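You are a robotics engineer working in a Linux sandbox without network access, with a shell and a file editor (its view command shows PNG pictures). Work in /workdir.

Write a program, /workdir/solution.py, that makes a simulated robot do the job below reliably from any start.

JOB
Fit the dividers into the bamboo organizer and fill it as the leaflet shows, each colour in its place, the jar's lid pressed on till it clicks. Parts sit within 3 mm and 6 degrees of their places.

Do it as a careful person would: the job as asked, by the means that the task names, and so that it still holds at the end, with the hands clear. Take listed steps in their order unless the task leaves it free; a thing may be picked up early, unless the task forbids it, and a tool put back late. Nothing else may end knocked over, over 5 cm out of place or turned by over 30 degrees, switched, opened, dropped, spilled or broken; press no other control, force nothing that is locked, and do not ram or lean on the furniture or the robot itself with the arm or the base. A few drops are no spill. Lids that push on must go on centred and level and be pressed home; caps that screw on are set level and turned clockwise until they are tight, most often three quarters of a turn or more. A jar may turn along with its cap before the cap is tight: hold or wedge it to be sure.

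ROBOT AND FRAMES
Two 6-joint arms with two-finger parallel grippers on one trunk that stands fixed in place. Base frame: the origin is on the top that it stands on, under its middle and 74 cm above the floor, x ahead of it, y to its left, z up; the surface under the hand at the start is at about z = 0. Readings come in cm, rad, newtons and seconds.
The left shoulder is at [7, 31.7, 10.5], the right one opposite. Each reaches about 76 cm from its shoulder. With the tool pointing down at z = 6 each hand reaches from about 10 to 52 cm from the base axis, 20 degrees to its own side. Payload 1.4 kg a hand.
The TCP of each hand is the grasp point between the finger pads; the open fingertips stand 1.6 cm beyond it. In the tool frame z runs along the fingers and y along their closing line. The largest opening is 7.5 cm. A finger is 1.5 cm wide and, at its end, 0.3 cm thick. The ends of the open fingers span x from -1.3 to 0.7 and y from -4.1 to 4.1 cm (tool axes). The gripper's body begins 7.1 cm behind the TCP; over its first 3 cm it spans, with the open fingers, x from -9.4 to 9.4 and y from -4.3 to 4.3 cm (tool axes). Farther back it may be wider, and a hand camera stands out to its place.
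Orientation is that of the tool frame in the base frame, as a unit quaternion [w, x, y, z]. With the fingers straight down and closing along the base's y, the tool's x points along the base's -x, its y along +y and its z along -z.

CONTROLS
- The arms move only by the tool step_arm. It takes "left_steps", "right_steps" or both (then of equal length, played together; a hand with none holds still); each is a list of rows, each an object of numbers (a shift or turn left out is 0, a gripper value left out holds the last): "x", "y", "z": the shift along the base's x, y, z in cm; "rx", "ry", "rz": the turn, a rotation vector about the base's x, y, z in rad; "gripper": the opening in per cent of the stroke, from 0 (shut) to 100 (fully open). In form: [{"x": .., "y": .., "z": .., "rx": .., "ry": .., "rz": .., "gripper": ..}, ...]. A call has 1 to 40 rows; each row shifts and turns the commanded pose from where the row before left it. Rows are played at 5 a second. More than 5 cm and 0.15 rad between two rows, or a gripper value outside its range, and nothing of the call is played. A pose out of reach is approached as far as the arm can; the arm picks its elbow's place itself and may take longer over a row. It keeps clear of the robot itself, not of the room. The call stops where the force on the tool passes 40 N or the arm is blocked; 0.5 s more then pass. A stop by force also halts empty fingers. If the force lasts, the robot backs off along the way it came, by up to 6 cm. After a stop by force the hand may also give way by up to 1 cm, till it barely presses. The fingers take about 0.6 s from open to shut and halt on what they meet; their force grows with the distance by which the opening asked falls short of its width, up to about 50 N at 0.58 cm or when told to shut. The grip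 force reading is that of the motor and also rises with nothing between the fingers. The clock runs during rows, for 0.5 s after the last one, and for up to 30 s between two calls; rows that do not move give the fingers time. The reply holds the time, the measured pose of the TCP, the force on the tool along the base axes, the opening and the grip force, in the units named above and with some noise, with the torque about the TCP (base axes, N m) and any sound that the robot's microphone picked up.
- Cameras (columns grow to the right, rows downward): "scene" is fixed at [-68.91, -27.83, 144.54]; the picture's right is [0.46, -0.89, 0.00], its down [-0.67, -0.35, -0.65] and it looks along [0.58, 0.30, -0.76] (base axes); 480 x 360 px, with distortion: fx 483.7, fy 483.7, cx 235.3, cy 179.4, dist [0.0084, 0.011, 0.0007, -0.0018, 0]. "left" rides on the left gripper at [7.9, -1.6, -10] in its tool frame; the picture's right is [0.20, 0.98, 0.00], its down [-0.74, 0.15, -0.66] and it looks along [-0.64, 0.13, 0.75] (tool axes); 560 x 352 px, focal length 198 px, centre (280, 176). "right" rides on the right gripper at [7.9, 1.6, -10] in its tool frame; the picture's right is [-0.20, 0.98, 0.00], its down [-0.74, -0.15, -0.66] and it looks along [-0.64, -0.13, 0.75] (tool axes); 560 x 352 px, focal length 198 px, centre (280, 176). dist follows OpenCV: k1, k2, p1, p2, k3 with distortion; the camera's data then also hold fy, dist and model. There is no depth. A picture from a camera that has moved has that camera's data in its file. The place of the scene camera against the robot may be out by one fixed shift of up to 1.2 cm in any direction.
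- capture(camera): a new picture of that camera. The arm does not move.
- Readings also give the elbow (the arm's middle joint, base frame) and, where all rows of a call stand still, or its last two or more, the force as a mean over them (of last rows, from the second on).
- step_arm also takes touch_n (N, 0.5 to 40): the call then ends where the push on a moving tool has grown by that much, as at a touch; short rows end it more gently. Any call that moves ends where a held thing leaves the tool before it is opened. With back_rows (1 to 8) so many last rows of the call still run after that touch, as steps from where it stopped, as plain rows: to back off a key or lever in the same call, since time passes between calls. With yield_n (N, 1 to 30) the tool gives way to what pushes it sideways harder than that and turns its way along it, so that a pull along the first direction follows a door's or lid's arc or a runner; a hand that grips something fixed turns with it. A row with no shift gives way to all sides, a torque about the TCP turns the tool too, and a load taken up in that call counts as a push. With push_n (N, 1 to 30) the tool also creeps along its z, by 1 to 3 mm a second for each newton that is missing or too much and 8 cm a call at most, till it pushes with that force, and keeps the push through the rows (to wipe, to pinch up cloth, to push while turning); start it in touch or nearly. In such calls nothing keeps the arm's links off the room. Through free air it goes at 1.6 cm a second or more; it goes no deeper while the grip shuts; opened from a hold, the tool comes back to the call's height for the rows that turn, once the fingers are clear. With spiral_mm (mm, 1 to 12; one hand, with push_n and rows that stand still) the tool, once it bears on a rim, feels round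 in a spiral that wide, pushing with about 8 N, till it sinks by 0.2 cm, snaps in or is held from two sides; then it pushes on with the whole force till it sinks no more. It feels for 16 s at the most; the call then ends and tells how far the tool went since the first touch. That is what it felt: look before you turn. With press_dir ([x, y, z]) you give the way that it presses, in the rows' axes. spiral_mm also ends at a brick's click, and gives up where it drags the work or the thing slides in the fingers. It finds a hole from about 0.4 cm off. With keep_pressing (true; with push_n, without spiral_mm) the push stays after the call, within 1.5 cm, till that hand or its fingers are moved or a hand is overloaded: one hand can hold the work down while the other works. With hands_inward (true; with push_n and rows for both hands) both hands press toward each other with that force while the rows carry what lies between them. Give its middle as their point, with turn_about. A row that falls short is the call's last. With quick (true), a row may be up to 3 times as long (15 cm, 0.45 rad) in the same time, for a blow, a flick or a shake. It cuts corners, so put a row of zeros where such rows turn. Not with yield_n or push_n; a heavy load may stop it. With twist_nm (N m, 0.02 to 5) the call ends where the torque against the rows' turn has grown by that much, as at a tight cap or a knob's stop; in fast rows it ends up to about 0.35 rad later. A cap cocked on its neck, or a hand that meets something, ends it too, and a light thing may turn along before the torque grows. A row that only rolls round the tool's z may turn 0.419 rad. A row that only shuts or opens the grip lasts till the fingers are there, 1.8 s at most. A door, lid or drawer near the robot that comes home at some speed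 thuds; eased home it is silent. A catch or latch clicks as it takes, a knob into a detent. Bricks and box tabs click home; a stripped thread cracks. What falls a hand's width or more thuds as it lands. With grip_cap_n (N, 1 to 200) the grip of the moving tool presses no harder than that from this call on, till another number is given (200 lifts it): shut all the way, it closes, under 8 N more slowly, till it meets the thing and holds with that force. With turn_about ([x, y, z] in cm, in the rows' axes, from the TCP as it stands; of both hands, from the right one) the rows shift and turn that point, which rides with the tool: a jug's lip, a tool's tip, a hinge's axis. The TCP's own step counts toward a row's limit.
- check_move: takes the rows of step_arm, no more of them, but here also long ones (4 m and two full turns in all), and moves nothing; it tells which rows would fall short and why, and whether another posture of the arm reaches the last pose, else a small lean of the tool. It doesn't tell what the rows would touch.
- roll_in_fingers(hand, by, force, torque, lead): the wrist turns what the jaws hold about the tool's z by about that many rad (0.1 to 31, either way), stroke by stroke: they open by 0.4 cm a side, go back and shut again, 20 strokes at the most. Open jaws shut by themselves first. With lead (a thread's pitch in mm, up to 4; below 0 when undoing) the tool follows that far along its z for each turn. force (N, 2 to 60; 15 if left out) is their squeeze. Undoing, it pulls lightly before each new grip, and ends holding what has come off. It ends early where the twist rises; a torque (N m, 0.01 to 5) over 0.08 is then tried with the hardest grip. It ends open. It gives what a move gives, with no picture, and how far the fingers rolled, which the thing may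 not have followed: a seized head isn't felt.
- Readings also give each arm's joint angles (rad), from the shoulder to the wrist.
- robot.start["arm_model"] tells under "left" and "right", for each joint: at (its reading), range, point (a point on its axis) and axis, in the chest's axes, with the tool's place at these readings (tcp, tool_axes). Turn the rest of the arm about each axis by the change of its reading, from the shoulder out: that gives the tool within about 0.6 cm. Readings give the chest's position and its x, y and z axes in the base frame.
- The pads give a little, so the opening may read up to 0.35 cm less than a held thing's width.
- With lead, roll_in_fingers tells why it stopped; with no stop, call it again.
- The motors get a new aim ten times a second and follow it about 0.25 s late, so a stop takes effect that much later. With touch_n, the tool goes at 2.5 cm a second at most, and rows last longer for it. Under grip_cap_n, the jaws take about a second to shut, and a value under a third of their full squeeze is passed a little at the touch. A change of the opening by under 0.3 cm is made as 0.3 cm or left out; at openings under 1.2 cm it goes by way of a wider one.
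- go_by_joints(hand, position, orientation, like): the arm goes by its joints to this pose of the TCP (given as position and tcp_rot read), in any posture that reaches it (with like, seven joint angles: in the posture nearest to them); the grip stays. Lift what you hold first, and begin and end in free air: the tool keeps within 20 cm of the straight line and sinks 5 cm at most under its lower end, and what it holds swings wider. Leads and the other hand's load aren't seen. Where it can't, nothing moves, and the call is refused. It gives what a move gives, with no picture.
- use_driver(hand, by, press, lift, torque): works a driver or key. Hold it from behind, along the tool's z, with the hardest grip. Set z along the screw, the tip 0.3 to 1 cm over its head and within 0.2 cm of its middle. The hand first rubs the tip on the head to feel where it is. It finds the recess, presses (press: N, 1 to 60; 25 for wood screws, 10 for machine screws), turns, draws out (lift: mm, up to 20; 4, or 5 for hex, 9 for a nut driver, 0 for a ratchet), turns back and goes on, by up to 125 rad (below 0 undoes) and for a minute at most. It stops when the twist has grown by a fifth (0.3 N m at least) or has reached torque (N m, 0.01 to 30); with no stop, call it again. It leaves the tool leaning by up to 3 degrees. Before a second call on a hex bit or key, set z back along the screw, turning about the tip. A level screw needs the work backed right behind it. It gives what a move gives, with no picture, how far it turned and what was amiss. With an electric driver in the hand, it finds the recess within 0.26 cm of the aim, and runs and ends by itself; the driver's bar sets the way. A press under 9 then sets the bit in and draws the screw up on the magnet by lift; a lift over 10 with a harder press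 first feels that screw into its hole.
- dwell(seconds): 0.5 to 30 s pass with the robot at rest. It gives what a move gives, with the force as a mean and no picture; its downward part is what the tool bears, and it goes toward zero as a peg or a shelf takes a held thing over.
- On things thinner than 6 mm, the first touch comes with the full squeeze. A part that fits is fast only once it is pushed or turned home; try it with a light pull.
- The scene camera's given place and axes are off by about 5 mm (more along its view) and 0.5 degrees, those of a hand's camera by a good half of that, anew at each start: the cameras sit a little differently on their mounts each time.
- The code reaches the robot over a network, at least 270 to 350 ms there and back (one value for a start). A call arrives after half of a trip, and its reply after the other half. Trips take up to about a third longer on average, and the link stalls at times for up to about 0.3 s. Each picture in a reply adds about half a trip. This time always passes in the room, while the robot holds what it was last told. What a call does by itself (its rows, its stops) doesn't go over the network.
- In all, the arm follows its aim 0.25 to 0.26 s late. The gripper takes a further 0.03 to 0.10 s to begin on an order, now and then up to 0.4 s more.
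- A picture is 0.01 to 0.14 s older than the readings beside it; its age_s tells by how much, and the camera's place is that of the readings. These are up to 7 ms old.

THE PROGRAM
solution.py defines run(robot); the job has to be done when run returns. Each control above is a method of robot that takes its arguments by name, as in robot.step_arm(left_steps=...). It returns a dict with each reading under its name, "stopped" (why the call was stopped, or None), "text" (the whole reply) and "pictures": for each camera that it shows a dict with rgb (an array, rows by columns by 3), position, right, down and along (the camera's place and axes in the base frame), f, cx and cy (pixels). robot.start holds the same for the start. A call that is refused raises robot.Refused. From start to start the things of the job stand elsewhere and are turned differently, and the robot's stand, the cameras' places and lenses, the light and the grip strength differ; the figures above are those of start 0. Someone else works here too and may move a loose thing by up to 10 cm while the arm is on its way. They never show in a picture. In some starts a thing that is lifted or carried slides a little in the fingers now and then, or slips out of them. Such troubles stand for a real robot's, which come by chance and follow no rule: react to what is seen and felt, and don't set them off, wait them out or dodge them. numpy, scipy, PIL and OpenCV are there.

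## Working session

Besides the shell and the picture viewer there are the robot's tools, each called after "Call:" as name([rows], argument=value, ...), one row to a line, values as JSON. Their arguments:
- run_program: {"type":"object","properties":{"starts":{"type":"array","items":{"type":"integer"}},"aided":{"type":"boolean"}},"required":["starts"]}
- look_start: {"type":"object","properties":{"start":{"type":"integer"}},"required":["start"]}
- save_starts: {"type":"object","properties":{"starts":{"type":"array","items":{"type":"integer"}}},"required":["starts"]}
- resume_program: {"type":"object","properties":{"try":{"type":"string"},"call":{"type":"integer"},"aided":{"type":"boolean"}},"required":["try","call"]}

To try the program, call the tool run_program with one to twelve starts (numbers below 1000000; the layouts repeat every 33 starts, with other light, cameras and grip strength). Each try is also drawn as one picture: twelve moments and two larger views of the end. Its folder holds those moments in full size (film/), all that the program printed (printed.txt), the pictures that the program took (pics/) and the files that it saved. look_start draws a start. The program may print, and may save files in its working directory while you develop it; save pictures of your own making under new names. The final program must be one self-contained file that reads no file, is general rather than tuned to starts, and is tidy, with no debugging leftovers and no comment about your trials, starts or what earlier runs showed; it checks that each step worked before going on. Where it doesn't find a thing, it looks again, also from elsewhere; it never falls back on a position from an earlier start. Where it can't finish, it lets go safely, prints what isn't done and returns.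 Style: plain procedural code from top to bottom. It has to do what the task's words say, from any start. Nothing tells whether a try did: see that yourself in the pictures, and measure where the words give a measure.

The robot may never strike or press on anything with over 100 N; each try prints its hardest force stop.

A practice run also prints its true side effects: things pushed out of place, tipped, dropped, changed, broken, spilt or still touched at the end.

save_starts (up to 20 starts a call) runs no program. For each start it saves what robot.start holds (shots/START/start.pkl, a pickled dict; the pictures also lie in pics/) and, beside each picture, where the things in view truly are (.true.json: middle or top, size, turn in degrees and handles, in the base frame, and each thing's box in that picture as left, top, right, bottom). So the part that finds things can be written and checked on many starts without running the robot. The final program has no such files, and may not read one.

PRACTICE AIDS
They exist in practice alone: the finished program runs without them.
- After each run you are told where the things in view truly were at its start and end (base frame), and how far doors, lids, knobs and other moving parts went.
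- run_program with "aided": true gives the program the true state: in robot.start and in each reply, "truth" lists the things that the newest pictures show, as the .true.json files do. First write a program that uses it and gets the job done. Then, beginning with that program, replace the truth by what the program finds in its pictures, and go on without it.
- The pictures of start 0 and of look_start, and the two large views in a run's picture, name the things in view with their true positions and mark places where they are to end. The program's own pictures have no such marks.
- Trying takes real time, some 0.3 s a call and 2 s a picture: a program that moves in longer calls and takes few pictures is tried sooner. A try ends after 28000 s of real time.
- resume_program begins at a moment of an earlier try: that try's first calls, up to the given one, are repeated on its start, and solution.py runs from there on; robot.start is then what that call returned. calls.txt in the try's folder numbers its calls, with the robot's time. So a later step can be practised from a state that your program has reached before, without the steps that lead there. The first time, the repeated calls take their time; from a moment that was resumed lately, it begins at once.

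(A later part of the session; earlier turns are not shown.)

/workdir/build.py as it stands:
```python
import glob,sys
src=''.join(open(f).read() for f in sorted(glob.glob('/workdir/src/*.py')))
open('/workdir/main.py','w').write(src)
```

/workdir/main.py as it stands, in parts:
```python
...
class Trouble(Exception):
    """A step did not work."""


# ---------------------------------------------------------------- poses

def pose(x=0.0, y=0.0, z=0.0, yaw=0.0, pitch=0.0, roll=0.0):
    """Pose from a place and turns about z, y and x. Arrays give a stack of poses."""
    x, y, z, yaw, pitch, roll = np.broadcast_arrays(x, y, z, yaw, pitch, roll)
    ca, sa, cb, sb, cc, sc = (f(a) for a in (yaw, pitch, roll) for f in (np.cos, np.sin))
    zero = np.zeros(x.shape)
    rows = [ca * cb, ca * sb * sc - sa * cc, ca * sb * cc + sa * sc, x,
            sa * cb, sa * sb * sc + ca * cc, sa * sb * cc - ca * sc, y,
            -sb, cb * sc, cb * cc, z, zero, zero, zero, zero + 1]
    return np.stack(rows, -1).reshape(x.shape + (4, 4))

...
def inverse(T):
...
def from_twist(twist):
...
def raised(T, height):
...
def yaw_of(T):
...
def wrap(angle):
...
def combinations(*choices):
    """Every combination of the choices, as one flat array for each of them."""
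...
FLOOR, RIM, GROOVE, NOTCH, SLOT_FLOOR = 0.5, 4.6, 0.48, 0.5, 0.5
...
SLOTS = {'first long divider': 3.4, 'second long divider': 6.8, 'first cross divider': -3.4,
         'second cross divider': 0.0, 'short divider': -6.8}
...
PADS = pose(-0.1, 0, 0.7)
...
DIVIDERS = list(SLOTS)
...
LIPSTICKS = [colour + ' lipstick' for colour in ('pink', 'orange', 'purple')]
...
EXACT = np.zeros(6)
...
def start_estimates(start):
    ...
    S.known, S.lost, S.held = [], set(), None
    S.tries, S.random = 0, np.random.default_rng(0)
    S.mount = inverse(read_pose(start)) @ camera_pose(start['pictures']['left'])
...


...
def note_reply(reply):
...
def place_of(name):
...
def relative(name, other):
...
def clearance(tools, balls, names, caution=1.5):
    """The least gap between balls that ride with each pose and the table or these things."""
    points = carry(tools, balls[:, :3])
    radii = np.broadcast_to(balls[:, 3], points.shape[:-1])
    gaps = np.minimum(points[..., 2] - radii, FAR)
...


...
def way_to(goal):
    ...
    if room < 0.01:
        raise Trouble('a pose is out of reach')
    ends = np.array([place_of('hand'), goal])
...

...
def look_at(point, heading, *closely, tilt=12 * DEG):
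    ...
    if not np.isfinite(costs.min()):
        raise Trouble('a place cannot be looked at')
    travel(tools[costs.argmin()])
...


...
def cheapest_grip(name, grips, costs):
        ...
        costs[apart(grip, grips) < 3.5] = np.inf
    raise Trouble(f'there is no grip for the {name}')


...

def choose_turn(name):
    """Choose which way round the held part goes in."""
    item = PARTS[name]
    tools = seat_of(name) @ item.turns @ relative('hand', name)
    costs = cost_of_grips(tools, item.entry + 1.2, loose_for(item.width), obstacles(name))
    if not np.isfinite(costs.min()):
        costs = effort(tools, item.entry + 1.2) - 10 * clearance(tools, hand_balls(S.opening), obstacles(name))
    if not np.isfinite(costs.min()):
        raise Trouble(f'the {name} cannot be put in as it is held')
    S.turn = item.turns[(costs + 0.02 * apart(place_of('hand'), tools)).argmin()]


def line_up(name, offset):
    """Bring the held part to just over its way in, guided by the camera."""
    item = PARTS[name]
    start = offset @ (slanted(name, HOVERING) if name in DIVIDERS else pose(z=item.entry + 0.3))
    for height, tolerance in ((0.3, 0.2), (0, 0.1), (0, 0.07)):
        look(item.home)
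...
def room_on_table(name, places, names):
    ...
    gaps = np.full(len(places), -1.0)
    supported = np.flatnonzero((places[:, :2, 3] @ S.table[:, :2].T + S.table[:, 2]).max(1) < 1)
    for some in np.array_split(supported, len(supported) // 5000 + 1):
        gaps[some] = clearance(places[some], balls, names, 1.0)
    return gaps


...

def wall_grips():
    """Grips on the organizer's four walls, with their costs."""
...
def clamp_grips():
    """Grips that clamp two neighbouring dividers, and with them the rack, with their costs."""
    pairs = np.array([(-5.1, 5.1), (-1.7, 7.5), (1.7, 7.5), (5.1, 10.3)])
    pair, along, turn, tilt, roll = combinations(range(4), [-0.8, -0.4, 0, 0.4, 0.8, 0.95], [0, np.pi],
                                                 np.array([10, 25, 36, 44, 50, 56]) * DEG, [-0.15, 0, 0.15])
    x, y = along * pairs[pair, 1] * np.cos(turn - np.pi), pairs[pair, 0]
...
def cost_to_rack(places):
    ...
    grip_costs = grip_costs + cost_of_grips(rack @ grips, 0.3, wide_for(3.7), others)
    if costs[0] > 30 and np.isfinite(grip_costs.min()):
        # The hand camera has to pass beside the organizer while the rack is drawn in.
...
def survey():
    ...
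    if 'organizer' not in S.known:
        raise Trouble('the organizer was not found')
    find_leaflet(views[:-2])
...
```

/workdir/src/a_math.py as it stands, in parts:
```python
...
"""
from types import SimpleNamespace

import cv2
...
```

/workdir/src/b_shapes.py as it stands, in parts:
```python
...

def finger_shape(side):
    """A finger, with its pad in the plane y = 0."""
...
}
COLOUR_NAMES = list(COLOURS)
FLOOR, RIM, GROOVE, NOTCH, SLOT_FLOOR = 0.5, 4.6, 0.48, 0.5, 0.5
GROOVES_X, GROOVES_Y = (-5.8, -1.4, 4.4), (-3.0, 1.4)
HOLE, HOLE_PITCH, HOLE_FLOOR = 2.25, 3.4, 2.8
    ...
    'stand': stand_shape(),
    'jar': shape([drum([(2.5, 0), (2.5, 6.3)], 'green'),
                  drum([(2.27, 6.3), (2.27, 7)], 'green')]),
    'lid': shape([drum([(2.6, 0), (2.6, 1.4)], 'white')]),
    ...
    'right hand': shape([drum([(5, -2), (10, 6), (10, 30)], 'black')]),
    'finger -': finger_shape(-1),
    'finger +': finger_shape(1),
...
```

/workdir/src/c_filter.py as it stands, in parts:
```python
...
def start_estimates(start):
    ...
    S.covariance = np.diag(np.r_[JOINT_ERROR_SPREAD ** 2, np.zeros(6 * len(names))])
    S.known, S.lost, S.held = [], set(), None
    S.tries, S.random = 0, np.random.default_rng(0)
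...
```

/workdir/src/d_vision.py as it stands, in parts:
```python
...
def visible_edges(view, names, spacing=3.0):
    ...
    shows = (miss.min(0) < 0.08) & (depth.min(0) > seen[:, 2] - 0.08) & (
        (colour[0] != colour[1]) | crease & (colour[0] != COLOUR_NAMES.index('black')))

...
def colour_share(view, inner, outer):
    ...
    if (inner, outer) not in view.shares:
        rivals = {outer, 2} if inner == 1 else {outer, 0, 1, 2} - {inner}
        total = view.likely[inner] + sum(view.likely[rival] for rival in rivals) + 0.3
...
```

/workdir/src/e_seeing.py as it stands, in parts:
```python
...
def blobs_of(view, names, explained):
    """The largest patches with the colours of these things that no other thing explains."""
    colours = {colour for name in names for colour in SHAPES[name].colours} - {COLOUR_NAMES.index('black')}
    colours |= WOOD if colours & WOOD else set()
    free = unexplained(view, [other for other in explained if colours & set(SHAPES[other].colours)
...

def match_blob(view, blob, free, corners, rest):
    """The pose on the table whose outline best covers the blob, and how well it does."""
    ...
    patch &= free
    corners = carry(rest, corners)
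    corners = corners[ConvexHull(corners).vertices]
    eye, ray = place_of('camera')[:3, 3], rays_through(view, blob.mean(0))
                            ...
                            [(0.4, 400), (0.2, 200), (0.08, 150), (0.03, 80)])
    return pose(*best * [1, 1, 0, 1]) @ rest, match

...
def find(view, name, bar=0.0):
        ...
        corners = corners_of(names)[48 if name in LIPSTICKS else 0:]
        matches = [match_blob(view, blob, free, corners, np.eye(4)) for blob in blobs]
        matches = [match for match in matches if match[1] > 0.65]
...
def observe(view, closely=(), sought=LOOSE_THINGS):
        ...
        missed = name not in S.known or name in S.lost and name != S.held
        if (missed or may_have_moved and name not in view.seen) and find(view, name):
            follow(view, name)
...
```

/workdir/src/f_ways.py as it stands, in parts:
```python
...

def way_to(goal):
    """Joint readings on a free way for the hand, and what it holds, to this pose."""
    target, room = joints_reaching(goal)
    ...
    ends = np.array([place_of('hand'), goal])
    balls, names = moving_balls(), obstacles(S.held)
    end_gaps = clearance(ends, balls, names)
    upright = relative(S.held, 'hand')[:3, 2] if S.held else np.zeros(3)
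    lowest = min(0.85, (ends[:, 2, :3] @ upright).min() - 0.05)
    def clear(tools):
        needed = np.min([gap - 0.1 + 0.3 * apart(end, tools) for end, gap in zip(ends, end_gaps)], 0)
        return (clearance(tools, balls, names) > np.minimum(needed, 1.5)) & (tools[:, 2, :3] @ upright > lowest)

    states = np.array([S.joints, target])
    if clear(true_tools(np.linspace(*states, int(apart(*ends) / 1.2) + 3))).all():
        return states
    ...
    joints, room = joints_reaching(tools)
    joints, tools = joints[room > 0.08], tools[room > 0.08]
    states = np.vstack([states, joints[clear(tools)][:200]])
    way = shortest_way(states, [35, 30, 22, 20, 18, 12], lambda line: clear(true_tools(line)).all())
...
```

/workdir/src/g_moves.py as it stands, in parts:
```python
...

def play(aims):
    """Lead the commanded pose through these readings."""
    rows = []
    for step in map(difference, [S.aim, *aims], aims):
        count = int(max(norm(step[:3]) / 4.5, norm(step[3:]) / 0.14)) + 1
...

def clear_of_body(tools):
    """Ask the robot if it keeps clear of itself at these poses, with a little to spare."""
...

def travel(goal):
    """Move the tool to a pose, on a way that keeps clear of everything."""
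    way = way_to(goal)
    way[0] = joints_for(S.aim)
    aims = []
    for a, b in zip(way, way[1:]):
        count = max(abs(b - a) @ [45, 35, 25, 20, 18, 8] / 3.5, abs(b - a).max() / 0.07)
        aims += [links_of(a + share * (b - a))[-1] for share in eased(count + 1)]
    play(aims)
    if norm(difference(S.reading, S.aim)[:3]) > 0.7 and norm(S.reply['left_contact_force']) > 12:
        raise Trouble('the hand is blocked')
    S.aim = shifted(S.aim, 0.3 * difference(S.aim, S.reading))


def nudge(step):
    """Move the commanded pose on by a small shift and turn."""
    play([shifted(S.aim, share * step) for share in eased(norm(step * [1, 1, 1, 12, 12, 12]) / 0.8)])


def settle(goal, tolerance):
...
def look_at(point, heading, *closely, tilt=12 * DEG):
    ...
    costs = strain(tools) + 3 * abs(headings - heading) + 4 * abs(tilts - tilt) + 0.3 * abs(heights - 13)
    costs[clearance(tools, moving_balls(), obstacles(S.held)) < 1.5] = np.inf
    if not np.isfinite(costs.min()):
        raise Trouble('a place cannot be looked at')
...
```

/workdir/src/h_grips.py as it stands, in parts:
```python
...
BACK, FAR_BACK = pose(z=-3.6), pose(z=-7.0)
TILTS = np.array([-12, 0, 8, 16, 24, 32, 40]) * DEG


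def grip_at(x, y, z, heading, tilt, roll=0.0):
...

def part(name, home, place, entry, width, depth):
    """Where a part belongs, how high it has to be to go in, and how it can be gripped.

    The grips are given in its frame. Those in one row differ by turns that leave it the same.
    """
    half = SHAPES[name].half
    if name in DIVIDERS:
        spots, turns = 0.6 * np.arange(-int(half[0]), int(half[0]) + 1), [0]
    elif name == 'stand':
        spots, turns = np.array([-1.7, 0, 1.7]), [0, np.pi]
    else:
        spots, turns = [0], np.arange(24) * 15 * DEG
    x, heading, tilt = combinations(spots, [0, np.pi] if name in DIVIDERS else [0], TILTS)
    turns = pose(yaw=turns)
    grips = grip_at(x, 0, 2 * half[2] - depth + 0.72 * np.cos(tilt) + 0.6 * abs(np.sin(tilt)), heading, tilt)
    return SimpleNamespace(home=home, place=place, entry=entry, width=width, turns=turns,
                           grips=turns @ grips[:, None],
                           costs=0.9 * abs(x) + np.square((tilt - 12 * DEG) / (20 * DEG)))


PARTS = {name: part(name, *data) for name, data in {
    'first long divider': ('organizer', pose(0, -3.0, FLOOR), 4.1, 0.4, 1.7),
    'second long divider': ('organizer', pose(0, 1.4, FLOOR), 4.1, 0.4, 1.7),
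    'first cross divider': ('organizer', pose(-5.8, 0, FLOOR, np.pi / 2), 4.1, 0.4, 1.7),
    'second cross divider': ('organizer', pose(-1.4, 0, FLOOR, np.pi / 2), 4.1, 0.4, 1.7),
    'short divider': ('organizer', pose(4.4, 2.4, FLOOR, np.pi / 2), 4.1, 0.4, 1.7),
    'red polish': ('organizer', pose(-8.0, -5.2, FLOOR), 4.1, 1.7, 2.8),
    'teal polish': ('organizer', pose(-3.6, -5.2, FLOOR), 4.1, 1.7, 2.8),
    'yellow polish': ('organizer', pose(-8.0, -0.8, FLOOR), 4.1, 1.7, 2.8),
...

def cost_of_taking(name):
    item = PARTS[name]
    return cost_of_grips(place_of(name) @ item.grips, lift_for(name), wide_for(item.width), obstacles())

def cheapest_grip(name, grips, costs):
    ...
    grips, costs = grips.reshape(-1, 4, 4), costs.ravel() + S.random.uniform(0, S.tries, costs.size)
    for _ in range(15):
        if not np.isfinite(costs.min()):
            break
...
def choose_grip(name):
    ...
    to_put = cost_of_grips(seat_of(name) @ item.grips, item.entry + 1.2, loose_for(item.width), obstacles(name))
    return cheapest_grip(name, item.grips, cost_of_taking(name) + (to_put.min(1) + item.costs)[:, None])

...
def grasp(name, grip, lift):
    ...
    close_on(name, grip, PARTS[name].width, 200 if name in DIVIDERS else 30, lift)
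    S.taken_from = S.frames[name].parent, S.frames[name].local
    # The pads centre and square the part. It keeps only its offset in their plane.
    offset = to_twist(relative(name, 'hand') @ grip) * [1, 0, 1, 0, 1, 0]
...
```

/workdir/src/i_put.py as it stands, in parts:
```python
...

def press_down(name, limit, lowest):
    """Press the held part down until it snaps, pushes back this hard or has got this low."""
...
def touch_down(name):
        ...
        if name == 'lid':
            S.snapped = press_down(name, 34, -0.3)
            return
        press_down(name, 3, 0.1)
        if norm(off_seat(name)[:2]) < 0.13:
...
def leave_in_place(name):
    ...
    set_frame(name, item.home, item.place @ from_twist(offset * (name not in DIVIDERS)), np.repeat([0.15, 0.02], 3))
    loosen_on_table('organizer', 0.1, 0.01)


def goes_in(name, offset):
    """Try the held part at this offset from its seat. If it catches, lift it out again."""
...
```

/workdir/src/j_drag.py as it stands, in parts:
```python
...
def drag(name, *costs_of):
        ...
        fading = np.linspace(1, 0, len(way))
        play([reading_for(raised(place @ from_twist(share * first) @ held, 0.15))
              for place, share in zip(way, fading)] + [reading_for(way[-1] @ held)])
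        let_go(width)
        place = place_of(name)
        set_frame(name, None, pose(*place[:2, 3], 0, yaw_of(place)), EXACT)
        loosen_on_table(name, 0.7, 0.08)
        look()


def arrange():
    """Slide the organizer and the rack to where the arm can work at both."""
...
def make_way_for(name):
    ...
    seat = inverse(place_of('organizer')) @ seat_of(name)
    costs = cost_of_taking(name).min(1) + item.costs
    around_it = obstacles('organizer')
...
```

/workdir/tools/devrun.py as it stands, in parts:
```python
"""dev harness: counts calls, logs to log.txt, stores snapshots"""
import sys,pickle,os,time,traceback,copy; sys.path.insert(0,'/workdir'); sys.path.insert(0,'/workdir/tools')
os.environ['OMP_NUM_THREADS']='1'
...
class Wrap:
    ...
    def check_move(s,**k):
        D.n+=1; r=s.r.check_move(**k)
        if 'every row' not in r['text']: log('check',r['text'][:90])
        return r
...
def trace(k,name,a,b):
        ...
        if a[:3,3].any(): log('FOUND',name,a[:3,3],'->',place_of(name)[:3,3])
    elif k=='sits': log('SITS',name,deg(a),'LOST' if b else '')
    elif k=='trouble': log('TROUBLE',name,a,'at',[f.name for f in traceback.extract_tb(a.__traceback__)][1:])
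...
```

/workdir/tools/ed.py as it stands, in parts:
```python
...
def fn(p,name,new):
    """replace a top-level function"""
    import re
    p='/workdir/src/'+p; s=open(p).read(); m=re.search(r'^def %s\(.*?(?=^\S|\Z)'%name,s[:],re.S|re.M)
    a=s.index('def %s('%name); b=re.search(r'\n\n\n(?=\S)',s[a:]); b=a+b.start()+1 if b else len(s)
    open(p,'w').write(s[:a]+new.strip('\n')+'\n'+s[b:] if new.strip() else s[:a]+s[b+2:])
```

```bash
cd /workdir; cp -r src /tmp/src_before_recovery; cat > /tmp/e.py <<'EOF'
import sys; sys.path.insert(0,'/workdir/tools')
from ed import *
sub('a_math.py','from types import SimpleNamespace\n','import re\nfrom contextlib import suppress\nfrom types import SimpleNamespace\n')
# shapes
fn('b_shapes.py','drum','''
def drum(profile, colour, x=0.0, y=0.0):
    """A round solid from pairs of radius and height."""
    angles = np.arange(24) * 15 * DEG
    return solid([(x + 1.005 * r * np.cos(a), y + 1.005 * r * np.sin(a), z)
                  for r, z in profile for a in angles], colour)
''')
sub('b_shapes.py',"""    'jar': shape([drum([(2.5, 0), (2.5, 6.3)], 'green'),
                  drum([(2.27, 6.3), (2.27, 7)], 'green')]),""","""    'jar': jar_shape(),""")
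sub('b_shapes.py','def finger_shape(side):','''def jar_shape():
    """The jar. The swabs in its mouth show as a pale patch without clear edges."""
    swabs = {**drum([(1.7, 6.9), (1.7, 7.01)], 'white'), 'edges': np.zeros((0, 4, 3))}
    return shape([drum([(2.5, 0), (2.5, 6.3)], 'green'), drum([(2.27, 6.3), (2.27, 7)], 'green'), swabs])


def finger_shape(side):''')
sub('b_shapes.py',"""    'finger -': finger_shape(-1),""","""    # The space from which the robot keeps its hand by itself.
    'body zone': shape([drum([(8, 0), (8, 7)], 'black', 4.8, 26.5), drum([(5, 0), (5, 17.5)], 'black', 6.9, 29.5),
                        drum([(9, 0), (2, 46)], 'black', -3.7, -1.8)]),
    'finger -': finger_shape(-1),""")
sub('c_filter.py',"S.known, S.lost, S.held = [], set(), None","S.known, S.lost, S.fallen, S.held = [], set(), set(), None")
sub('e_seeing.py',"""    colours = {colour for name in names for colour in SHAPES[name].colours} - {COLOUR_NAMES.index('black')}
""","""    colours = {colour for name in names for colour in SHAPES[name].colours if colour > BLACK}
""")
sub('b_shapes.py',"COLOUR_NAMES = list(COLOURS)\n","COLOUR_NAMES = list(COLOURS)\nTABLE, WHITE, BLACK = 0, 1, 2\n")
sub('d_vision.py',"(colour[0] != COLOUR_NAMES.index('black'))","(colour[0] != BLACK)")
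sub('d_vision.py',"rivals = {outer, 2} if inner == 1 else {outer, 0, 1, 2} - {inner}","rivals = {outer, BLACK} if inner == WHITE else {outer, TABLE, WHITE, BLACK} - {inner}")
sub('e_seeing.py',"        if (missed or may_have_moved and name not in view.seen) and find(view, name):","        if name not in S.fallen and (missed or may_have_moved and name not in view.seen) and find(view, name):")
sub('e_seeing.py',"def match_blob(view, blob, free, corners, rest):","def match_blob(view, blob, free, corners):")
sub('e_seeing.py',"    corners = carry(rest, corners)\n","")
sub('e_seeing.py',"return pose(*best * [1, 1, 0, 1]) @ rest, match","return pose(*best * [1, 1, 0, 1]), match")
sub('e_seeing.py',"match_blob(view, blob, free, corners, np.eye(4))","match_blob(view, blob, free, corners)")

# ways
sub('f_ways.py',"""    balls, names = moving_balls(), obstacles(S.held)
    end_gaps = clearance(ends, balls, names)
""","""    balls, groups = moving_balls(), (obstacles(S.held), ['body zone'])
    end_gaps = [clearance(ends, balls, names) for names in groups]
""")
sub('f_ways.py',"""        needed = np.min([gap - 0.1 + 0.3 * apart(end, tools) for end, gap in zip(ends, end_gaps)], 0)
        return (clearance(tools, balls, names) > np.minimum(needed, 1.5)) & (tools[:, 2, :3] @ upright > lowest)
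""","""        fine, distances = tools[:, 2, :3] @ upright > lowest, np.array([apart(end, tools) for end in ends])
        for names, gaps, growth in zip(groups, end_gaps, (0.3, 0.1)):
            needed = (gaps[:, None] - 0.1 + growth * distances).min(0)
            fine &= clearance(tools, balls, names) > np.minimum(needed, 1.5)
        return fine
""")
sub('f_ways.py',"""    joints, tools = joints[room > 0.08], tools[room > 0.08]
""","""    reached = room > np.where(np.arange(len(tools)) < 12, 0.01, 0.08)
    joints, tools = joints[reached], tools[reached]
""")

# moves
sub('g_moves.py','''def play(aims):
    """Lead the commanded pose through these readings."""
    rows = []
''','''def play(aims):
    """Lead the commanded pose through these readings."""
    rows = []
''')
fn('g_moves.py','clear_of_body','''
def near_body(tools):
    return clearance(tools, HAND_BALLS + [0, 0, 0, 2.5], ['body zone']).min() < FAR


def robot_allows(aims, first=0):
    """Ask the robot if it keeps clear of itself at these readings, from the first one that counts."""
    rows = [row_of(step) for step in map(difference, [S.aim, *aims], aims)]
    text = S.robot.check_move(left_steps=rows)['text']
    return 'would meet' not in text or int(re.findall(r'\\d+', text.split('(')[0])[-1]) <= first


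def clear_of_body(tools):
    """Tell if the robot allows these tool poses, and the lowest of them with a little to spare."""
    if not near_body(tools):
        return True
    lowest = tools[tools[:, 2, 3].argmin()]
    towards = [0.6 * unit(centre - lowest[:2, 3]) for centre in (ARM_BASE, np.zeros(2))]
    joints = joints_reaching(np.array([*tools, *[pose(*shift, -0.35) @ lowest for shift in towards]]))[0]
    return robot_allows(links_of(np.vstack([np.linspace(joints_for(S.aim), joints[0], 9)[1:], joints[1:]]))[-1], 7)
''')
fn('g_moves.py','travel','''
def travel(goal):
    """Move the tool to a pose, on a way that keeps clear of everything."""
    for detour in (False, True, True, True):
        way = way_to(goal, detour)
        way[0] = joints_for(S.aim)
        aims = []
        for a, b in zip(way, way[1:]):
            count = max(abs(b - a) @ [45, 35, 25, 20, 18, 8] / 3.5, abs(b - a).max() / 0.07)
            aims += [links_of(a + share * (b - a))[-1] for share in eased(count + 1)]
        if not near_body(np.array(aims)) or robot_allows(aims[::-1 - len(aims) // 40][::-1]):
            break
    else:
        raise Trouble('the way leads too close to the robot')
    play(aims)
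    if norm(difference(S.reading, S.aim)[:3]) > 0.7 and norm(S.reply['left_contact_force']) > 12:
        raise Trouble('the hand is blocked')
    S.aim = shifted(S.aim, 0.3 * difference(S.aim, S.reading))
''')
sub('f_ways.py','''def way_to(goal):
    """Joint readings on a free way for the hand, and what it holds, to this pose."""''','''def way_to(goal, detour):
    """Joint readings on a free way for the hand, and what it holds, to this pose.

    Near its ends the way may be as tight as they are. A detour gets away from the robot sooner.
    """''')
sub('f_ways.py',"zip(groups, end_gaps, (0.3, 0.1))","zip(groups, end_gaps, (0.3, 0.25 if detour else 0.08))")
sub('f_ways.py',"    if clear(true_tools(np.linspace(*states, int(apart(*ends) / 1.2) + 3))).all():","    if clear(true_tools(np.linspace(*states, int(apart(*ends) / 1.2) + 3))).all() and not detour:")
sub('g_moves.py',"""    costs[clearance(tools, moving_balls(), obstacles(S.held)) < 1.5] = np.inf
""","""    costs[clearance(tools, moving_balls(), obstacles(S.held) + ['body zone']) < 1.5] = np.inf
""")
EOF
python3 /tmp/e.py; python3 build.py
```

```text
(no output)
```

```bash
cd /workdir; cat > /tmp/e.py <<'EOF'
import sys; sys.path.insert(0,'/workdir/tools')
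from ed import *
fn('g_moves.py','near_body','')
sub('g_moves.py',"""    if not near_body(tools):
        return True
""","")
sub('g_moves.py',"def robot_allows(aims, first=0):","def robot_allows(aims, first):")
sub('g_moves.py',"if not near_body(np.array(aims)) or robot_allows(aims[::-1 - len(aims) // 40][::-1]):","if robot_allows(aims[::-1 - len(aims) // 40][::-1], 1):")

# grips
sub('h_grips.py',"TILTS = np.array([-12, 0, 8, 16, 24, 32, 40]) * DEG\n","TILTS = np.array([-12, 0, 8, 16, 24, 32, 40]) * DEG\nINWARD_TILTS = np.array([-36, -24]) * DEG\n")
fn('h_grips.py','part','''
def part(name, home, place, entry, width, depth):
    """Where a part belongs, how high it has to be to go in, and how it can be gripped.

    The grips are given in its frame. Those in one row differ by turns that leave it the same.
    The odd grips are for a part that has fallen or stands in an awkward place.
    """
    half = SHAPES[name].half
    if name in DIVIDERS:
        spots, turns = 0.6 * np.arange(-int(half[0]), int(half[0]) + 1), [0]
    elif name == 'stand':
        spots, turns = np.array([-1.7, 0, 1.7]), [0, np.pi]
    else:
        spots, turns = np.zeros(1), np.arange(24) * 15 * DEG
    turns, headings = pose(yaw=turns), [0, np.pi] if name in DIVIDERS else [0]

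    def grips(x, heading, tilt):
        return grip_at(x, 0, 2 * half[2] - depth + 0.72 * np.cos(tilt) + 0.6 * abs(np.sin(tilt)), heading, tilt)

    odd_x, heading, odd_tilt, back = combinations(spots[::1 + len(spots) // 6] * 1.4, headings,
                                                  np.arange(-105, 106, 7.5) * DEG, [0, 0.45])
    odd_grips = grips(odd_x, heading, odd_tilt) @ pose(z=-back)
    x, heading, tilt = combinations(spots, headings, np.r_[INWARD_TILTS, TILTS] if len(turns) > 2 else TILTS)
    return SimpleNamespace(home=home, place=place, entry=entry, width=width, turns=turns,
                           grips=turns @ grips(x, heading, tilt)[:, None],
                           costs=0.9 * abs(x) + np.square((tilt - 12 * DEG) / (20 * DEG)),
                           odd_grips=odd_grips, odd_costs=0.5 * abs(odd_x) + 3 * back + abs(odd_tilt))
''')
fn('h_grips.py','cost_of_taking','''
def cost_of_taking(name, grips):
    tools = place_of(name) @ grips
    costs = cost_of_grips(tools, lift_for(name), wide_for(PARTS[name].width), obstacles())
    usable = np.isfinite(costs)
    if usable.any():
        costs[usable] += 2 * (FAR - clearance(raised(tools[usable], -0.3), hand_balls(S.opening), ['body zone']))
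    return costs
''')
sub('h_grips.py',"for _ in range(15):\n        if not np.isfinite(costs.min()):","for _ in range(30):\n        if not np.isfinite(costs.min()):")
sub('h_grips.py',"cost_of_taking(name) + (to_put.min(1) + item.costs)[:, None])","cost_of_taking(name, item.grips) + (to_put.min(1) + item.costs)[:, None])")
sub('j_drag.py',"cost_of_taking(name).min(1)","cost_of_taking(name, item.grips).min(1)")
fn('h_grips.py','lift_for','''
def lowest_point(name):
    return carry(place_of(name), SHAPES[name].corners)[:, 2].min()


def over_organizer(name):
    middle = carry(relative(name, 'organizer'), SHAPES[name].middle)[0]
    return (abs(middle) < SHAPES['organizer'].half)[:2].all()


def lift_for(name):
    """How far a part is lifted straight up: out of the rack, a cell or a hole."""
    clear = RIM + (2.3 if name in LIPSTICKS else 1.0)
    return max(2.2, clear - lowest_point(name) if over_organizer(name) else 0)
''')
sub('h_grips.py',"    S.taken_from = S.frames[name].parent, S.frames[name].local\n","    S.taken_from = place_of(name)\n")

# putting
fn('i_put.py','press_down','''
def press_down(limit, way):
    """Lower the held part by this way, or until it snaps or pushes back this hard. Tells if it snapped."""
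    free, lowest = np.clip(push(), -1, 1), S.reading[2, 3] - way
    for _ in range(int(way / 0.14) + 8):
        play([raised(S.aim, -0.07), raised(S.aim, -0.14)])
        TRACE('press', '', S.reading[2, 3] - lowest, np.array(S.reply['left_contact_force']))
        snapped = 'snap' in S.reply['text'] or 'click' in S.reply['text']
        if snapped or push() - free > limit or S.reading[2, 3] < lowest:
            break
    if push() - free > 6:
        play([raised(S.aim, (push() - free - 3) / 40)])
    return snapped
''')
sub('i_put.py',"S.snapped = press_down(name, 34, -0.3)","S.snapped = press_down(34, off_seat(name)[2] + 0.3)")
sub('i_put.py',"press_down(name, 3, 0.1)","press_down(3, off_seat(name)[2] - 0.1)")
sub('i_put.py',"""    loosen_on_table('organizer', 0.1, 0.01)

""","""    loosen_on_table('organizer', 0.1, 0.01)
    S.fallen.discard(name)

""")
sub('j_drag.py',"""        play([reading_for(raised(place @ from_twist(share * first) @ held, 0.15))
              for place, share in zip(way, fading)] + [reading_for(way[-1] @ held)])
        let_go(width)
        place = place_of(name)
        set_frame(name, None, pose(*place[:2, 3], 0, yaw_of(place)), EXACT)
        loosen_on_table(name, 0.7, 0.08)
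        look()
""","""        try:
            play([reading_for(raised(place @ from_twist(share * first) @ held, 0.15))
                  for place, share in zip(way, fading)] + [reading_for(way[-1] @ held)])
        finally:
            place = place_of(name)
            set_frame(name, None, pose(*place[:2, 3], 0, yaw_of(place)), EXACT)
            loosen_on_table(name, 0.7, 0.08)
            let_go(width)
        look()
""")
EOF
python3 /tmp/e.py; python3 build.py; grep -n "S.snapped\|taken_from" src/*.py
```

```text
src/h_grips.py:167:    S.taken_from = place_of(name)
src/i_put.py:147:            S.snapped = press_down(34, off_seat(name)[2] + 0.3)
src/z_run.py:56:        set_frame(name, *S.taken_from, EXACT)
```

```bash
cd /workdir; cat > src/k_fallen.py <<'EOF'


# ---------------------------------------------------------------- finding fallen parts

def is_there(name):
    return name in S.known and name not in S.lost


def filling(name):
    """Points all through a thing, counted from its middle, and their colours."""
    model = SHAPES[name]
    points = model.half * np.random.default_rng(0).uniform(-1, 1, (600, 3))
    heights = ((points + model.middle) @ model.planes[..., :3].transpose(0, 2, 1) + model.planes[:, None, :, 3]).max(-1)
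    inside = np.flatnonzero(heights.min(0) < 0)[:160]
    return points[inside], model.colours[heights.argmin(0)[inside]]


def weigh_evidence(view, name):
    """Add to a view how far off the known things are at each pixel, and its votes for a part's colours."""
    recall(view)
    height, width = view.clear.shape
    pixels = np.dstack(np.meshgrid(np.arange(1.5, width, 4), np.arange(1.5, height, 4)))
    view.depth, known = (np.float32(found).reshape(pixels.shape[:2]).repeat(4, 0).repeat(4, 1)
                         for found in cast(rays_through(view, pixels.reshape(-1, 2)), S.known)[:2])
    view.to_camera, view.votes = inverse(place_of('camera')), {}
    for colour in set(SHAPES[name].colours):
        vote = cv2.blur(2 * view.likely[colour] / (view.likely.sum(0) + 0.3) - 1, (4, 4))
        view.votes[colour] = view.clear * np.minimum(vote, known != colour)
    return view


def votes_at(view, pixels, colours):
    return sum(sample(vote, pixels) * (colours == colour) for colour, vote in view.votes.items())


def support(views, points, colours):
    """How much the views speak for these colours at these points. Hidden points get no votes."""
    total = 0
    for view in views:
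        seen = carry(view.to_camera, points)
        pixels = project(view, seen)
        total += votes_at(view, pixels, colours) * (sample(view.depth, pixels) > seen[..., 2].clip(3) - 0.2)
    return total


def sighting(views, name, near):
    """The point round this one at which the views best show a part's colour, and how well."""
    steps = np.arange(-24, 24.1, 0.75)
    offsets = np.stack(np.meshgrid(steps, steps, [0.3, 1.5, 3, 5, 7]), -1)
    points = offsets + near * [1, 1, 0]
    votes = support(views, points, np.bincount(filling(name)[1]).argmax())
    votes = cv2.blur(np.float32(votes), (2, 2)) - 0.008 * norm(offsets * [1, 1, 3])
    votes[points[..., :2] @ S.table[:, :2].T + S.table[:, 2] > 10, ] = -1 if False else votes.min()
    return points.reshape(-1, 3)[votes.argmax()], votes.max()
EOF
python3 - <<'EOF'
p='/workdir/src/k_fallen.py'; s=open(p).read()
s=s.replace("""    votes[points[..., :2] @ S.table[:, :2].T + S.table[:, 2] > 10, ] = -1 if False else votes.min()
""","""    votes[inland(points) < -10] = -1
""")
s+='''

def refined(views, name, place):
    """The pose near this one at which a part's edges fit the views, their share found and its colours' votes."""
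    points = filling(name)[0] + SHAPES[name].middle
    for spread in (0.5, 0.2):
        set_frame(name, None, place, EXACT)
        loosen(name, np.repeat([spread, spread / 4], 3), pose(*SHAPES[name].middle))
        information, pull, shares, votes = inverse(uncertainty(name)), np.zeros(6), [], 0
        for view in views:
            recall(view)
            result = fit(view, [name])
            if agrees(result, -1):
                information, pull = information + result.information, pull + result.information @ result.twist
                shares.append(result.share)
            pixels = project(view, carry(relative(name, 'camera'), points))
            votes += votes_at(view, pixels, cast(rays_through(view, pixels), S.known + [name])[1]).mean()
        place = place @ from_twist(np.linalg.solve(information, pull))
    return place, np.sum(shares) / max(len(shares), 2), votes / len(views)


def poses_in(views, name, near):
    """Poses near a point in which a part would fill the patches of its colours, both ways round."""
    points, colours = filling(name)

    def poses(draws):
        places = pose(*draws[:, :3].T)
        places[:, :3, :3] = Rotation.from_rotvec(draws[:, 3:]).as_matrix()
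        return places

    size = SHAPES[name].half.max() / 2 + 0.5
    best, _ = best_draw(lambda draws: support(views, carry(poses(draws), points), colours).mean(-1),
                        [[*near, 0, 0, 0]], np.repeat([size, 1.6], 3),
                        [(0.8, 5000), (0.35, 3000), (0.2, 2000), (0.1, 1200), (0.04, 800)])
    places = poses(best[None]) @ pose(roll=[0, np.pi])
    if name in DIVIDERS:
        places = np.vstack([places, places @ pose(yaw=np.pi)])
    elif name != 'stand':
        axes = places[:, :3, 2]
        places = pose(*best[:3], np.arctan2(axes[:, 1], axes[:, 0]), np.arccos(axes[:, 2]))
    return places @ pose(*-SHAPES[name].middle)


def locate(name, view, near):
    """If a view shows a part's colour near this point, look from several sides and measure how it lies."""
    S.known = [other for other in S.known if other != name]
    views = [weigh_evidence(view, name)]
    for aside in (-0.9, 0.9, 0, None):
        near, strength = sighting(views[-3:], name, near)
        TRACE('sighting', name, near, strength)
        if strength < 0.35 or is_there(name):
            return
        if aside is not None:
            with suppress(NoWay):
                view = look_at(near, polar(pose(*near))[1] + aside, tilt=(12 + 18 * abs(aside)) * DEG)
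                views.append(weigh_evidence(view, name))
    views = views[-3:]
    likely = [place for place in (S.taken_from, seat_of(name)) if norm(place[:3, 3] - near) < 12]
    found = [refined(views, name, place) for place in [*poses_in(views, name, near), *likely]]
    place, share, votes = max(found, key=lambda match: match[1] + match[2])
    TRACE('located', name, place, [match[1:] for match in found])
    set_frame(name, None, place, np.repeat([0.25, 0.05], 3))
    if share > 0.62:
        S.known.append(name)
        S.lost.discard(name)
        for view in views:
            recall(view)
            follow(view, name)
        if near_seat(name):
            attach(name, PARTS[name].home)
        elif over_organizer(name):
            attach(name, 'organizer')
    note_reply(S.reply)


def search_for(name):
    """Look for a lost thing round its last place, and then all over the table."""
    radius, azimuth, _ = polar(place_of(name))
    spots = [(radius, azimuth, 0), (radius - 7, azimuth + 6 / radius, -0.5), (radius - 7, azimuth - 6 / radius, 0.5),
             (radius + 7, azimuth, 0)] + [(r + 6, a * DEG, 0) for r, a, _, _ in NEAR_LOOKS + FAR_LOOKS]
    for radius, azimuth, aside in spots:
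        if is_there(name):
            return
        with suppress(NoWay):
            point = about_base(radius, azimuth, 0)[:3, 3]
            view = look_at(point, azimuth + aside, name)
            if name in PARTS and not is_there(name) and riding_with(name) == [name]:
                locate(name, view, point)
    if not is_there(name):
        raise NotFound(f'the {name} was not found')


# ---------------------------------------------------------------- setting parts down and standing them up

def rests_for(name):
    """Poses in which a part can stand or lie on the freest spots of the table, or sit in the rack."""
    spots = about_base(*combinations([25, 31, 37, 43], np.arange(-80, 31, 8) * DEG), 0)
    room = inland(spots[:, :3, 3]) + 3
    for other in obstacles(name):
        local = carry(inverse(place_of(other)), spots[:, :3, 3]) - SHAPES[other].middle
        room = np.minimum(room, norm((abs(local) - SHAPES[other].half).clip(0)[:, :2]))
    rests = (spots[np.argsort(-room)[:8], None] @ pose(yaw=np.arange(12) * 30 * DEG)).reshape(-1, 4, 4)
    if len(PARTS[name].turns) > 2:
        radius, _, half_height = SHAPES[name].half
        rests = np.vstack([rests, rests @ pose(-half_height, 0, radius, pitch=np.pi / 2)])
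    return rests[clearance(raised(rests, 1), skin_of(name, name), obstacles(name)) > 0.9]


def slots_for(name):
    return place_of('rack') @ pose(0, SLOTS[name], SLOT_FLOOR, [0, np.pi])


def best_rest(name, rests, costs, held):
    """The rest that costs least for a part that is held at this pose of the hand against it."""
    costs = costs + cost_of_grips(rests @ held, 2.2, loose_for(PARTS[name].width), obstacles(name))
    if not np.isfinite(costs.min(initial=np.inf)):
        raise NoWay(f'the {name} cannot be set down as it is held')
    return rests[costs.argmin()]


def set_down(name, rests, costs):
    """Set the held part down in the rest that costs least, and let go of it."""
    support, entry = ('rack', 1.2) if name in DIVIDERS else (None, 0)
    rest = best_rest(name, rests, costs, relative('hand', name))
    travel(raised(rest, 2.2) @ relative('hand', name))
    rest = inverse(place_of(support)) @ rest
    for offset in TRIAL_OFFSETS:
        for height in (0.9, 0.4):
            look()
            settle(raised(place_of(support) @ rest @ offset, entry + height) @ relative('hand', name), 0.08)
        press_down(3, entry + 0.55)
        if relative(name, support)[2, 3] < rest[2, 3] + 0.6:
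            break
    else:
        raise Trouble(f'the {name} cannot be set down')
    let_go(PARTS[name].width)
    set_frame(name, support, rest, np.repeat([0.15, 0.02], 3))
    if stands_upright(name):
        S.fallen.discard(name)
    look(name)


def put_aside(name):
    """Put the held part down safely: a divider into the rack, another part on the table."""
    rests = slots_for(name) if name in DIVIDERS else rests_for(name)
    set_down(name, rests, 30 * (rests[:, 2, 2] < 0.9) + 0.05 * apart(place_of(name), rests))


def level(name):
    """Turn a divider that has swung in the fingers back, by lowering it onto the table."""
    swung = relative('hand', name)
    upright = pose(*carry(swung, PADS[:3, 3])[0]) @ pose(*-carry(S.grip, PADS[:3, 3])[0]) @ S.grip
    tool = best_rest(name, rests_for(name), 0, upright) @ upright
    depth = -carry(tool @ inverse(swung), SHAPES[name].corners)[:, 2].min()
    travel(raised(tool, depth + 1.5))
    slide(raised(tool, 0.4), 0.25)
    press_down(12, 0.6)
    set_frame(name, 'hand', inverse(upright), EXACT)
    allow_for_moving(name)
    slide(raised(tool, 2.2), 0.5)
    look()


def stands_upright(name):
    return place_of(name)[2, 2] > 0.98


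def shift(name):
    """Take a part as it lies and set it down upright, or else in a way from which that can be done."""
    item = PARTS[name]
    rests = slots_for(name) if name in DIVIDERS else rests_for(name)
    reaching = item.odd_costs + cost_of_grips(rests[:, None] @ item.odd_grips, 2.2, wide_for(item.width),
                                              obstacles(name))
    to_go = np.where(rests[:, 2, 2] > 0.9, 0.05 * apart(place_of(name), rests), np.inf)
    to_go = np.minimum(to_go, (reaching + (reaching + to_go[:, None]).min(0)).min(1) + 8)
    grips = item.turns @ item.odd_grips[:, None]
    grip = cheapest_grip(name, grips, cost_of_taking(name, grips) + (reaching + to_go[:, None]).min(0)[:, None])
    turn = item.turns[apart(grip, grips).min(0).argmin()]
    grasp(name, grip, lift_for(name))
    set_down(name, rests @ inverse(turn), to_go)
'''
open(p,'w').write(s)
EOF
cat > src/z_run.py <<'EOF'


# ---------------------------------------------------------------- the job

def error_of(name):
    """How far a part is from its seat: sideways, and up or down at its worst corner."""
    offset = off_seat(name)
    return norm(offset[:2]), abs(offset[2]) + abs(offset[3:5]) @ SHAPES[name].half[1::-1]


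def near_seat(name):
    aside, height = error_of(name)
    return name != S.held and aside < 0.9 and height < (0.7 if name == 'lid' else 0.35)


def sits_well(name, tolerance=0.22):
    TRACE('sits', name, off_seat(name), name in S.lost)
    return (is_there(name) and near_seat(name) and (name in DIVIDERS or error_of(name)[0] < tolerance)
            and (name != 'lid' or S.snapped))


def inspect(name):
    """Look at a part in its place until the camera has measured it."""
    seat = seat_of(name)
    azimuth = polar(seat)[1]
    if name in DIVIDERS:
        headings = sorted(azimuth + wrap(yaw_of(seat) + np.array([-2.2, -0.9, 0.9, 2.2]) - azimuth),
                          key=lambda heading: abs(heading - azimuth))[:3]
    elif name in look(name).seen and error_of(name)[0] < 0.13:
        return
    else:
        headings = azimuth + np.array([0, 0.8, -0.8])
    for heading in headings:
        with suppress(NoWay):
            if name in look_at(seat[:3, 3] + [0, 0, 3], heading, name).seen:
                return
    S.lost.add(name)


def recover():
    """After a trouble, see what the fingers still hold and take the hand clear."""
    name, S.held = S.held, None
    send([{}] * 3)
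    if name and still_holds():
        S.held = name
    elif name:
        TRACE('dropped', name, place_of('hand')[:3, 3], None)
        for part in riding_with(name)[::-1]:
            attach(part, None)
            S.known.remove(part)
        if name not in ('stand', 'lid'):
            S.fallen.add(name)
        set_opening(wide_for(S.gripped_width))
    with suppress(Trouble):
        if S.held:
            slide(raised(place_of('hand'), lift_for(name)), 0.5)
        elif name:
            slide(place_of('hand') @ pose(z=-2), 0.6)
            slide(raised(place_of('hand'), max(10 - place_of('hand')[2, 3], 0)))
        elif clearance(place_of('hand')[None], hand_balls(S.opening), obstacles() + ['body zone'])[0] < 1:
            slide(place_of('hand') @ BACK, 0.6)
    look()


def pick_up(name):
    """Take a part so that it can be put in. If that needs it, move the organizer, the rack or the part first."""
    for attempt in range(4):
        with suppress(NoGrip):
            return grasp(name, choose_grip(name), lift_for(name))
        can_be_taken = np.isfinite(cost_of_taking(name, PARTS[name].grips).min())
        if can_be_taken and stands_upright(name) and attempt % 2 == 0:
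            make_way_for(name)
        elif not can_be_taken and S.frames[name].parent == 'rack' and attempt == 0:
            drag('rack', cost_of_emptying)
        else:
            shift(name)
    raise NoGrip(f'there is no grip for the {name}')


def see_to(name):
    """Get a part into its place, trying again when something goes wrong. Tells if it is there."""
    taken_in_try = 0
    for S.tries in range(10):
        try:
            for needed in ('organizer', PARTS[name].home, S.frames[name].parent, name):
                if needed not in (None, 'hand', S.held):
                    search_for(needed)
            if S.held and S.tries > taken_in_try + 1:
                put_aside(name)
            if not near_seat(name):
                if not S.held:
                    taken_in_try = S.tries
                    pick_up(name)
                put_in(name)
            elif not sits_well(name):
                centre(name)
            inspect(name)
            if sits_well(name):
                return True
        except NotFound as trouble:
            print(f'Stopped: {trouble}.')
            break
        except Trouble as trouble:
            TRACE('trouble', name, trouble, None)
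            recover()
    return False


def prepare():
    """Find everything, and bring the organizer and the rack within reach."""
    survey()
    TRACE('snap', 'survey', missing(), None)
    for S.tries in range(6):
        try:
            search_for('organizer')
            search_for('rack')
            arrange()
            middle = place_of('organizer')[:3, 3] + [0, 0, 3]
            if not turn_organizer_right([look_at(middle, polar(pose(*middle))[1], tilt=24 * DEG)], 1.08):
                TRACE('snap', 'arranged', None, None)
                return
        except NotFound:
            raise
        except Trouble as trouble:
            TRACE('trouble', 'arrange', trouble, None)
            recover()


def out_of_place():
    """Look over the filled organizer. Gives the parts that do not sit well."""
    azimuth = polar(place_of('organizer'))[1]
    for aside in (-0.5, 0.5):
        with suppress(NoWay):
            look_at(place_of('organizer')[:3, 3] + [0, 0, 5], azimuth + aside, *PARTS, tilt=24 * DEG)
    for name in PARTS:
        if not sits_well(name, 0.26):
            inspect(name)
    return [name for name in PARTS if not sits_well(name, 0.26)]


def leave():
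    """Put down what the hand still holds, and take it clear of everything."""
    if S.held:
        with suppress(Trouble):
            put_aside(S.held)
    if S.held:
        with suppress(Trouble):
            press_down(3, lowest_point(S.held))
        with suppress(Trouble):
            let_go(PARTS[S.held].width)
    for azimuth in (-40, 0, -70):
        with suppress(Trouble):
            return travel(around(24, azimuth * DEG, 17, 0.3))


def run(robot):
    S.robot = robot
    start_estimates(robot.start)
    to_do = list(PARTS)
    try:
        prepare()
        for _ in range(3):
            while to_do and see_to(to_do[0]):
                TRACE('snap', to_do[0], True, None)
                to_do.pop(0)
            if to_do:
                break
            to_do = out_of_place()
            if not to_do:
                break
    except (Trouble, robot.Refused) as trouble:
        TRACE('trouble', 'run', trouble, None)
        print(f'Stopped: {trouble}.')
    with suppress(robot.Refused):
        leave()
    print('Not done: ' + ', '.join(to_do) + '.' if to_do else 'All parts are in place.')
EOF
cat > /tmp/e.py <<'EOF'
import sys; sys.path.insert(0,'/workdir/tools')
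from ed import *
sub('a_math.py','''    """A step did not work."""
''','''    """A step did not work."""


class NoWay(Trouble):
    """The arm cannot get to a pose."""


class NoGrip(Trouble):
    """No grip suits a part."""


class NotFound(Trouble):
    """A thing is nowhere to be seen."""
''')
sub('f_ways.py',"raise Trouble(","raise NoWay(",2)
sub('g_moves.py',"raise Trouble('the way leads","raise NoWay('the way leads")
sub('g_moves.py',"raise Trouble('a pose is out","raise NoWay('a pose is out")
sub('g_moves.py',"raise Trouble('a place cannot","raise NoWay('a place cannot")
sub('h_grips.py',"raise Trouble(f'there is no grip","raise NoGrip(f'there is no grip")
sub('y_survey.py',"raise Trouble('the organizer was not","raise NotFound('the organizer was not")
sub('c_filter.py',"S.tries, S.random = 0, np.random.default_rng(0)","S.tries, S.random, S.taken_from, S.snapped = 0, np.random.default_rng(0), np.eye(4), False")
sub('h_grips.py',"S.taken_from = place_of(name)","S.taken_from, S.grip = place_of(name), grip")
sub('j_drag.py',"supported = np.flatnonzero((places[:, :2, 3] @ S.table[:, :2].T + S.table[:, 2]).max(1) < 1)\n    for some in np.array_split(supported, len(supported) // 5000 + 1):\n        gaps[some] = clearance(places[some], balls, names, 1.0)\n",
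 "supported = inland(places[:, :3, 3]) > -1\n    gaps[supported] = clearance(places[supported], balls, names, 1.0)\n")
sub('j_drag.py','def wall_grips():','''def inland(points):
    """How far points lie inside the known part of the table."""
    return -(points[..., :2] @ S.table[:, :2].T + S.table[:, 2]).max(-1)


def wall_grips():''')
sub('f_ways.py','''    points = carry(tools, balls[:, :3])
''','''    if len(tools) * len(balls) > 300000:
        return np.hstack([clearance(some, balls, names, caution) for some in np.array_split(tools, 2)])
    points = carry(tools, balls[:, :3])
''')
sub('j_drag.py',"""    pairs = np.array([(-5.1, 5.1), (-1.7, 7.5), (1.7, 7.5), (5.1, 10.3)])
    pair, along, turn, tilt, roll = combinations(range(4),""","""    left = riding_with('rack')[1:]
    pairs = np.array([(SLOTS[a] + 1.7, min(SHAPES[a].half[0], SHAPES[b].half[0]))
                      for a in left for b in left if 3 < SLOTS[b] - SLOTS[a] < 4]).reshape(-1, 2)
    pair, along, turn, tilt, roll = combinations(np.arange(len(pairs)),""")
sub('j_drag.py',"""[-0.8, -0.4, 0, 0.4, 0.8, 0.95], [0, np.pi],
                                                 np.array""","""[-0.8, -0.4, 0, 0.4, 0.8, 0.95], [0, np.pi],
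                                                 np.array""")
sub('j_drag.py',"if costs[0] > 30 and np.isfinite(grip_costs.min()):","if costs[0] > 30 and np.isfinite(grip_costs).any():")
fn('i_put.py','choose_turn','''
def choose_turn(name):
    """Choose which way round the held part goes in. A divider that has swung too far is levelled first."""
    item = PARTS[name]
    tools = seat_of(name) @ item.turns @ relative('hand', name)
    costs = cost_of_grips(tools, item.entry + 1.2, loose_for(item.width), obstacles(name))
    if costs.min() > 8 and name in DIVIDERS and norm(difference(S.grip, relative('hand', name))[3:]) > 7 * DEG:
        level(name)
        tools = seat_of(name) @ item.turns @ relative('hand', name)
        costs = cost_of_grips(tools, item.entry + 1.2, loose_for(item.width), obstacles(name))
    if not np.isfinite(costs.min()):
        gaps = clearance(tools, hand_balls(S.opening), obstacles(name))
        costs = np.where(gaps > -0.15, effort(tools, item.entry + 1.2) - 10 * gaps, np.inf)
    if not np.isfinite(costs.min()):
        raise NoWay(f'the {name} cannot be put in as it is held')
    S.turn = item.turns[(costs + 0.02 * apart(place_of('hand'), tools)).argmin()]
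''')
sub('../tools/devrun.py',"    elif k=='sits':","    elif k=='located': log(k,name,a[:3,3],'axis',a[:3,2],np.array(b).ravel())\n    elif k=='press': log(k,'%.2f'%a,b)\n    elif k=='sits':")
sub('../tools/devrun.py',"if 'every row' not in r['text']: log('check',r['text'][:90])","if 'every row' not in r['text']: log('check',r['text'][28:110])")
EOF
python3 /tmp/e.py; python3 build.py; cat tools/fake.py; python3 -m pyflakes main.py 2>&1 | head
```

```text
from lab import *
import os
ALL=pickle.load(open('/workdir/tools/layouts.pkl','rb'))
class Fake:
    def __init__(s,start): s.start=start; s.T=read_pose(start); s.op=7.5; s.t=0; s.n=0
    def step_arm(s,left_steps,**k):
        s.n+=1
        for r in left_steps:
            st=np.array([r.get(a,0) for a in('x','y','z','rx','ry','rz')]); assert norm(st[:3])<5 and norm(st[3:])<0.15,st
            s.T=shifted(s.T,st); s.t+=.2
            if 'gripper' in r: s.op=r['gripper']*.075 or s.width
        return dict(left_position=s.T[:3,3],left_tcp_rot=np.roll(Rotation.from_matrix(s.T[:3,:3]).as_quat(),1),left_opening=s.op,left_contact_force=[0,0,0],left_gripper_force=0,stopped=None,text='click',t=s.t)
def setup(n,noise=0,seed=0):
    start=pickle.load(open(f'/workdir/shots/{n}/start.pkl','rb')); T=ALL[n]; rng=np.random.default_rng(seed)
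    start_estimates(start); S.robot=Fake(start); S.aim=S.reading; S.held=None; S.heard=''
    for k in LOOSE_THINGS+['leaflet']:
        e=rng.normal(size=3)*noise*(4 if k=='leaflet' else 1)
        set_frame(k,None,T[k]@pose(e[0],e[1],0,e[2]*.02),EXACT); S.known.append(k)
    S.known+=DIVIDERS; S.table=known_table()
M.look=lambda *a:SimpleNamespace(seen=set(S.known))
oc=M.close_on
def co(name,grip,width,*a): S.robot.width=width; oc(name,grip,width,*a)
M.close_on=co
def pol(T):
    o=T[:2,3]-ARM_BASE; az=np.arctan2(o[1],o[0]); return 'r%.0f az%.0f h%.0f'%(norm(o),az/DEG,wrap(yaw_of(T)+np.pi-az)/DEG)
def tilt(G): return np.arctan2(G[:2,2]@-G[:2,0],-G[2,2]*norm(G[:2,0]))/DEG
msg=[]
def tr(k,name,a,b):
    if k=='grip': msg.append('%s%.1f'%(name[:2],a))
    if k=='handle': msg.append('[%s %d/%d c%.0f t%.0f]'%(name[:3],*a,tilt(b)))
M.TRACE=tr
def state(): return {k:place_of(k) for k in S.known if k not in DIVIDERS or 1}
if __name__=='__main__':
  ims=[]
  for n in map(int,sys.argv[1:]) if sys.argv[1:] else range(33):
    setup(n,float(os.environ.get('N',0)),int(os.environ.get('SEED',0))); msg.clear(); t0=time.time()
    try:
        travel(around(27,0,17,.4))
        M.arrange()
        for k,c in (('organizer',cost_of_filling),('rack',cost_of_emptying)): msg.append(pol(place_of(k))+' c%.0f'%c(place_of(k)[None])[0])
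        ims.append(topview(state(),2.2,label=str(n),extra=[(carry(ALL[n][k],SHAPES[k].middle+SHAPES[k].half*np.array([[1,1,0],[1,-1,0],[-1,-1,0],[-1,1,0]])),(0,255,0)) for k in('organizer','rack')]))
        for k in PARTS:
            try: choose_grip(k)
            except Trouble: msg.append('!way '+k); M.make_way_for(k); msg.append(pol(place_of('organizer'))); choose_grip(k)
            set_frame(k,PARTS[k].home,PARTS[k].place,EXACT)
    except Trouble as e: msg.append('!!! '+str(e))
    print(n,' '.join(m for m in msg if m[0]=='[' or m[0]=='!' or ' ' in m or float(m[2:])>4),'%.0fs'%(time.time()-t0),flush=True)
  cv2.imwrite('/workdir/v/a.png',sheet(ims,7))
python3.13: No module named pyflakes
```

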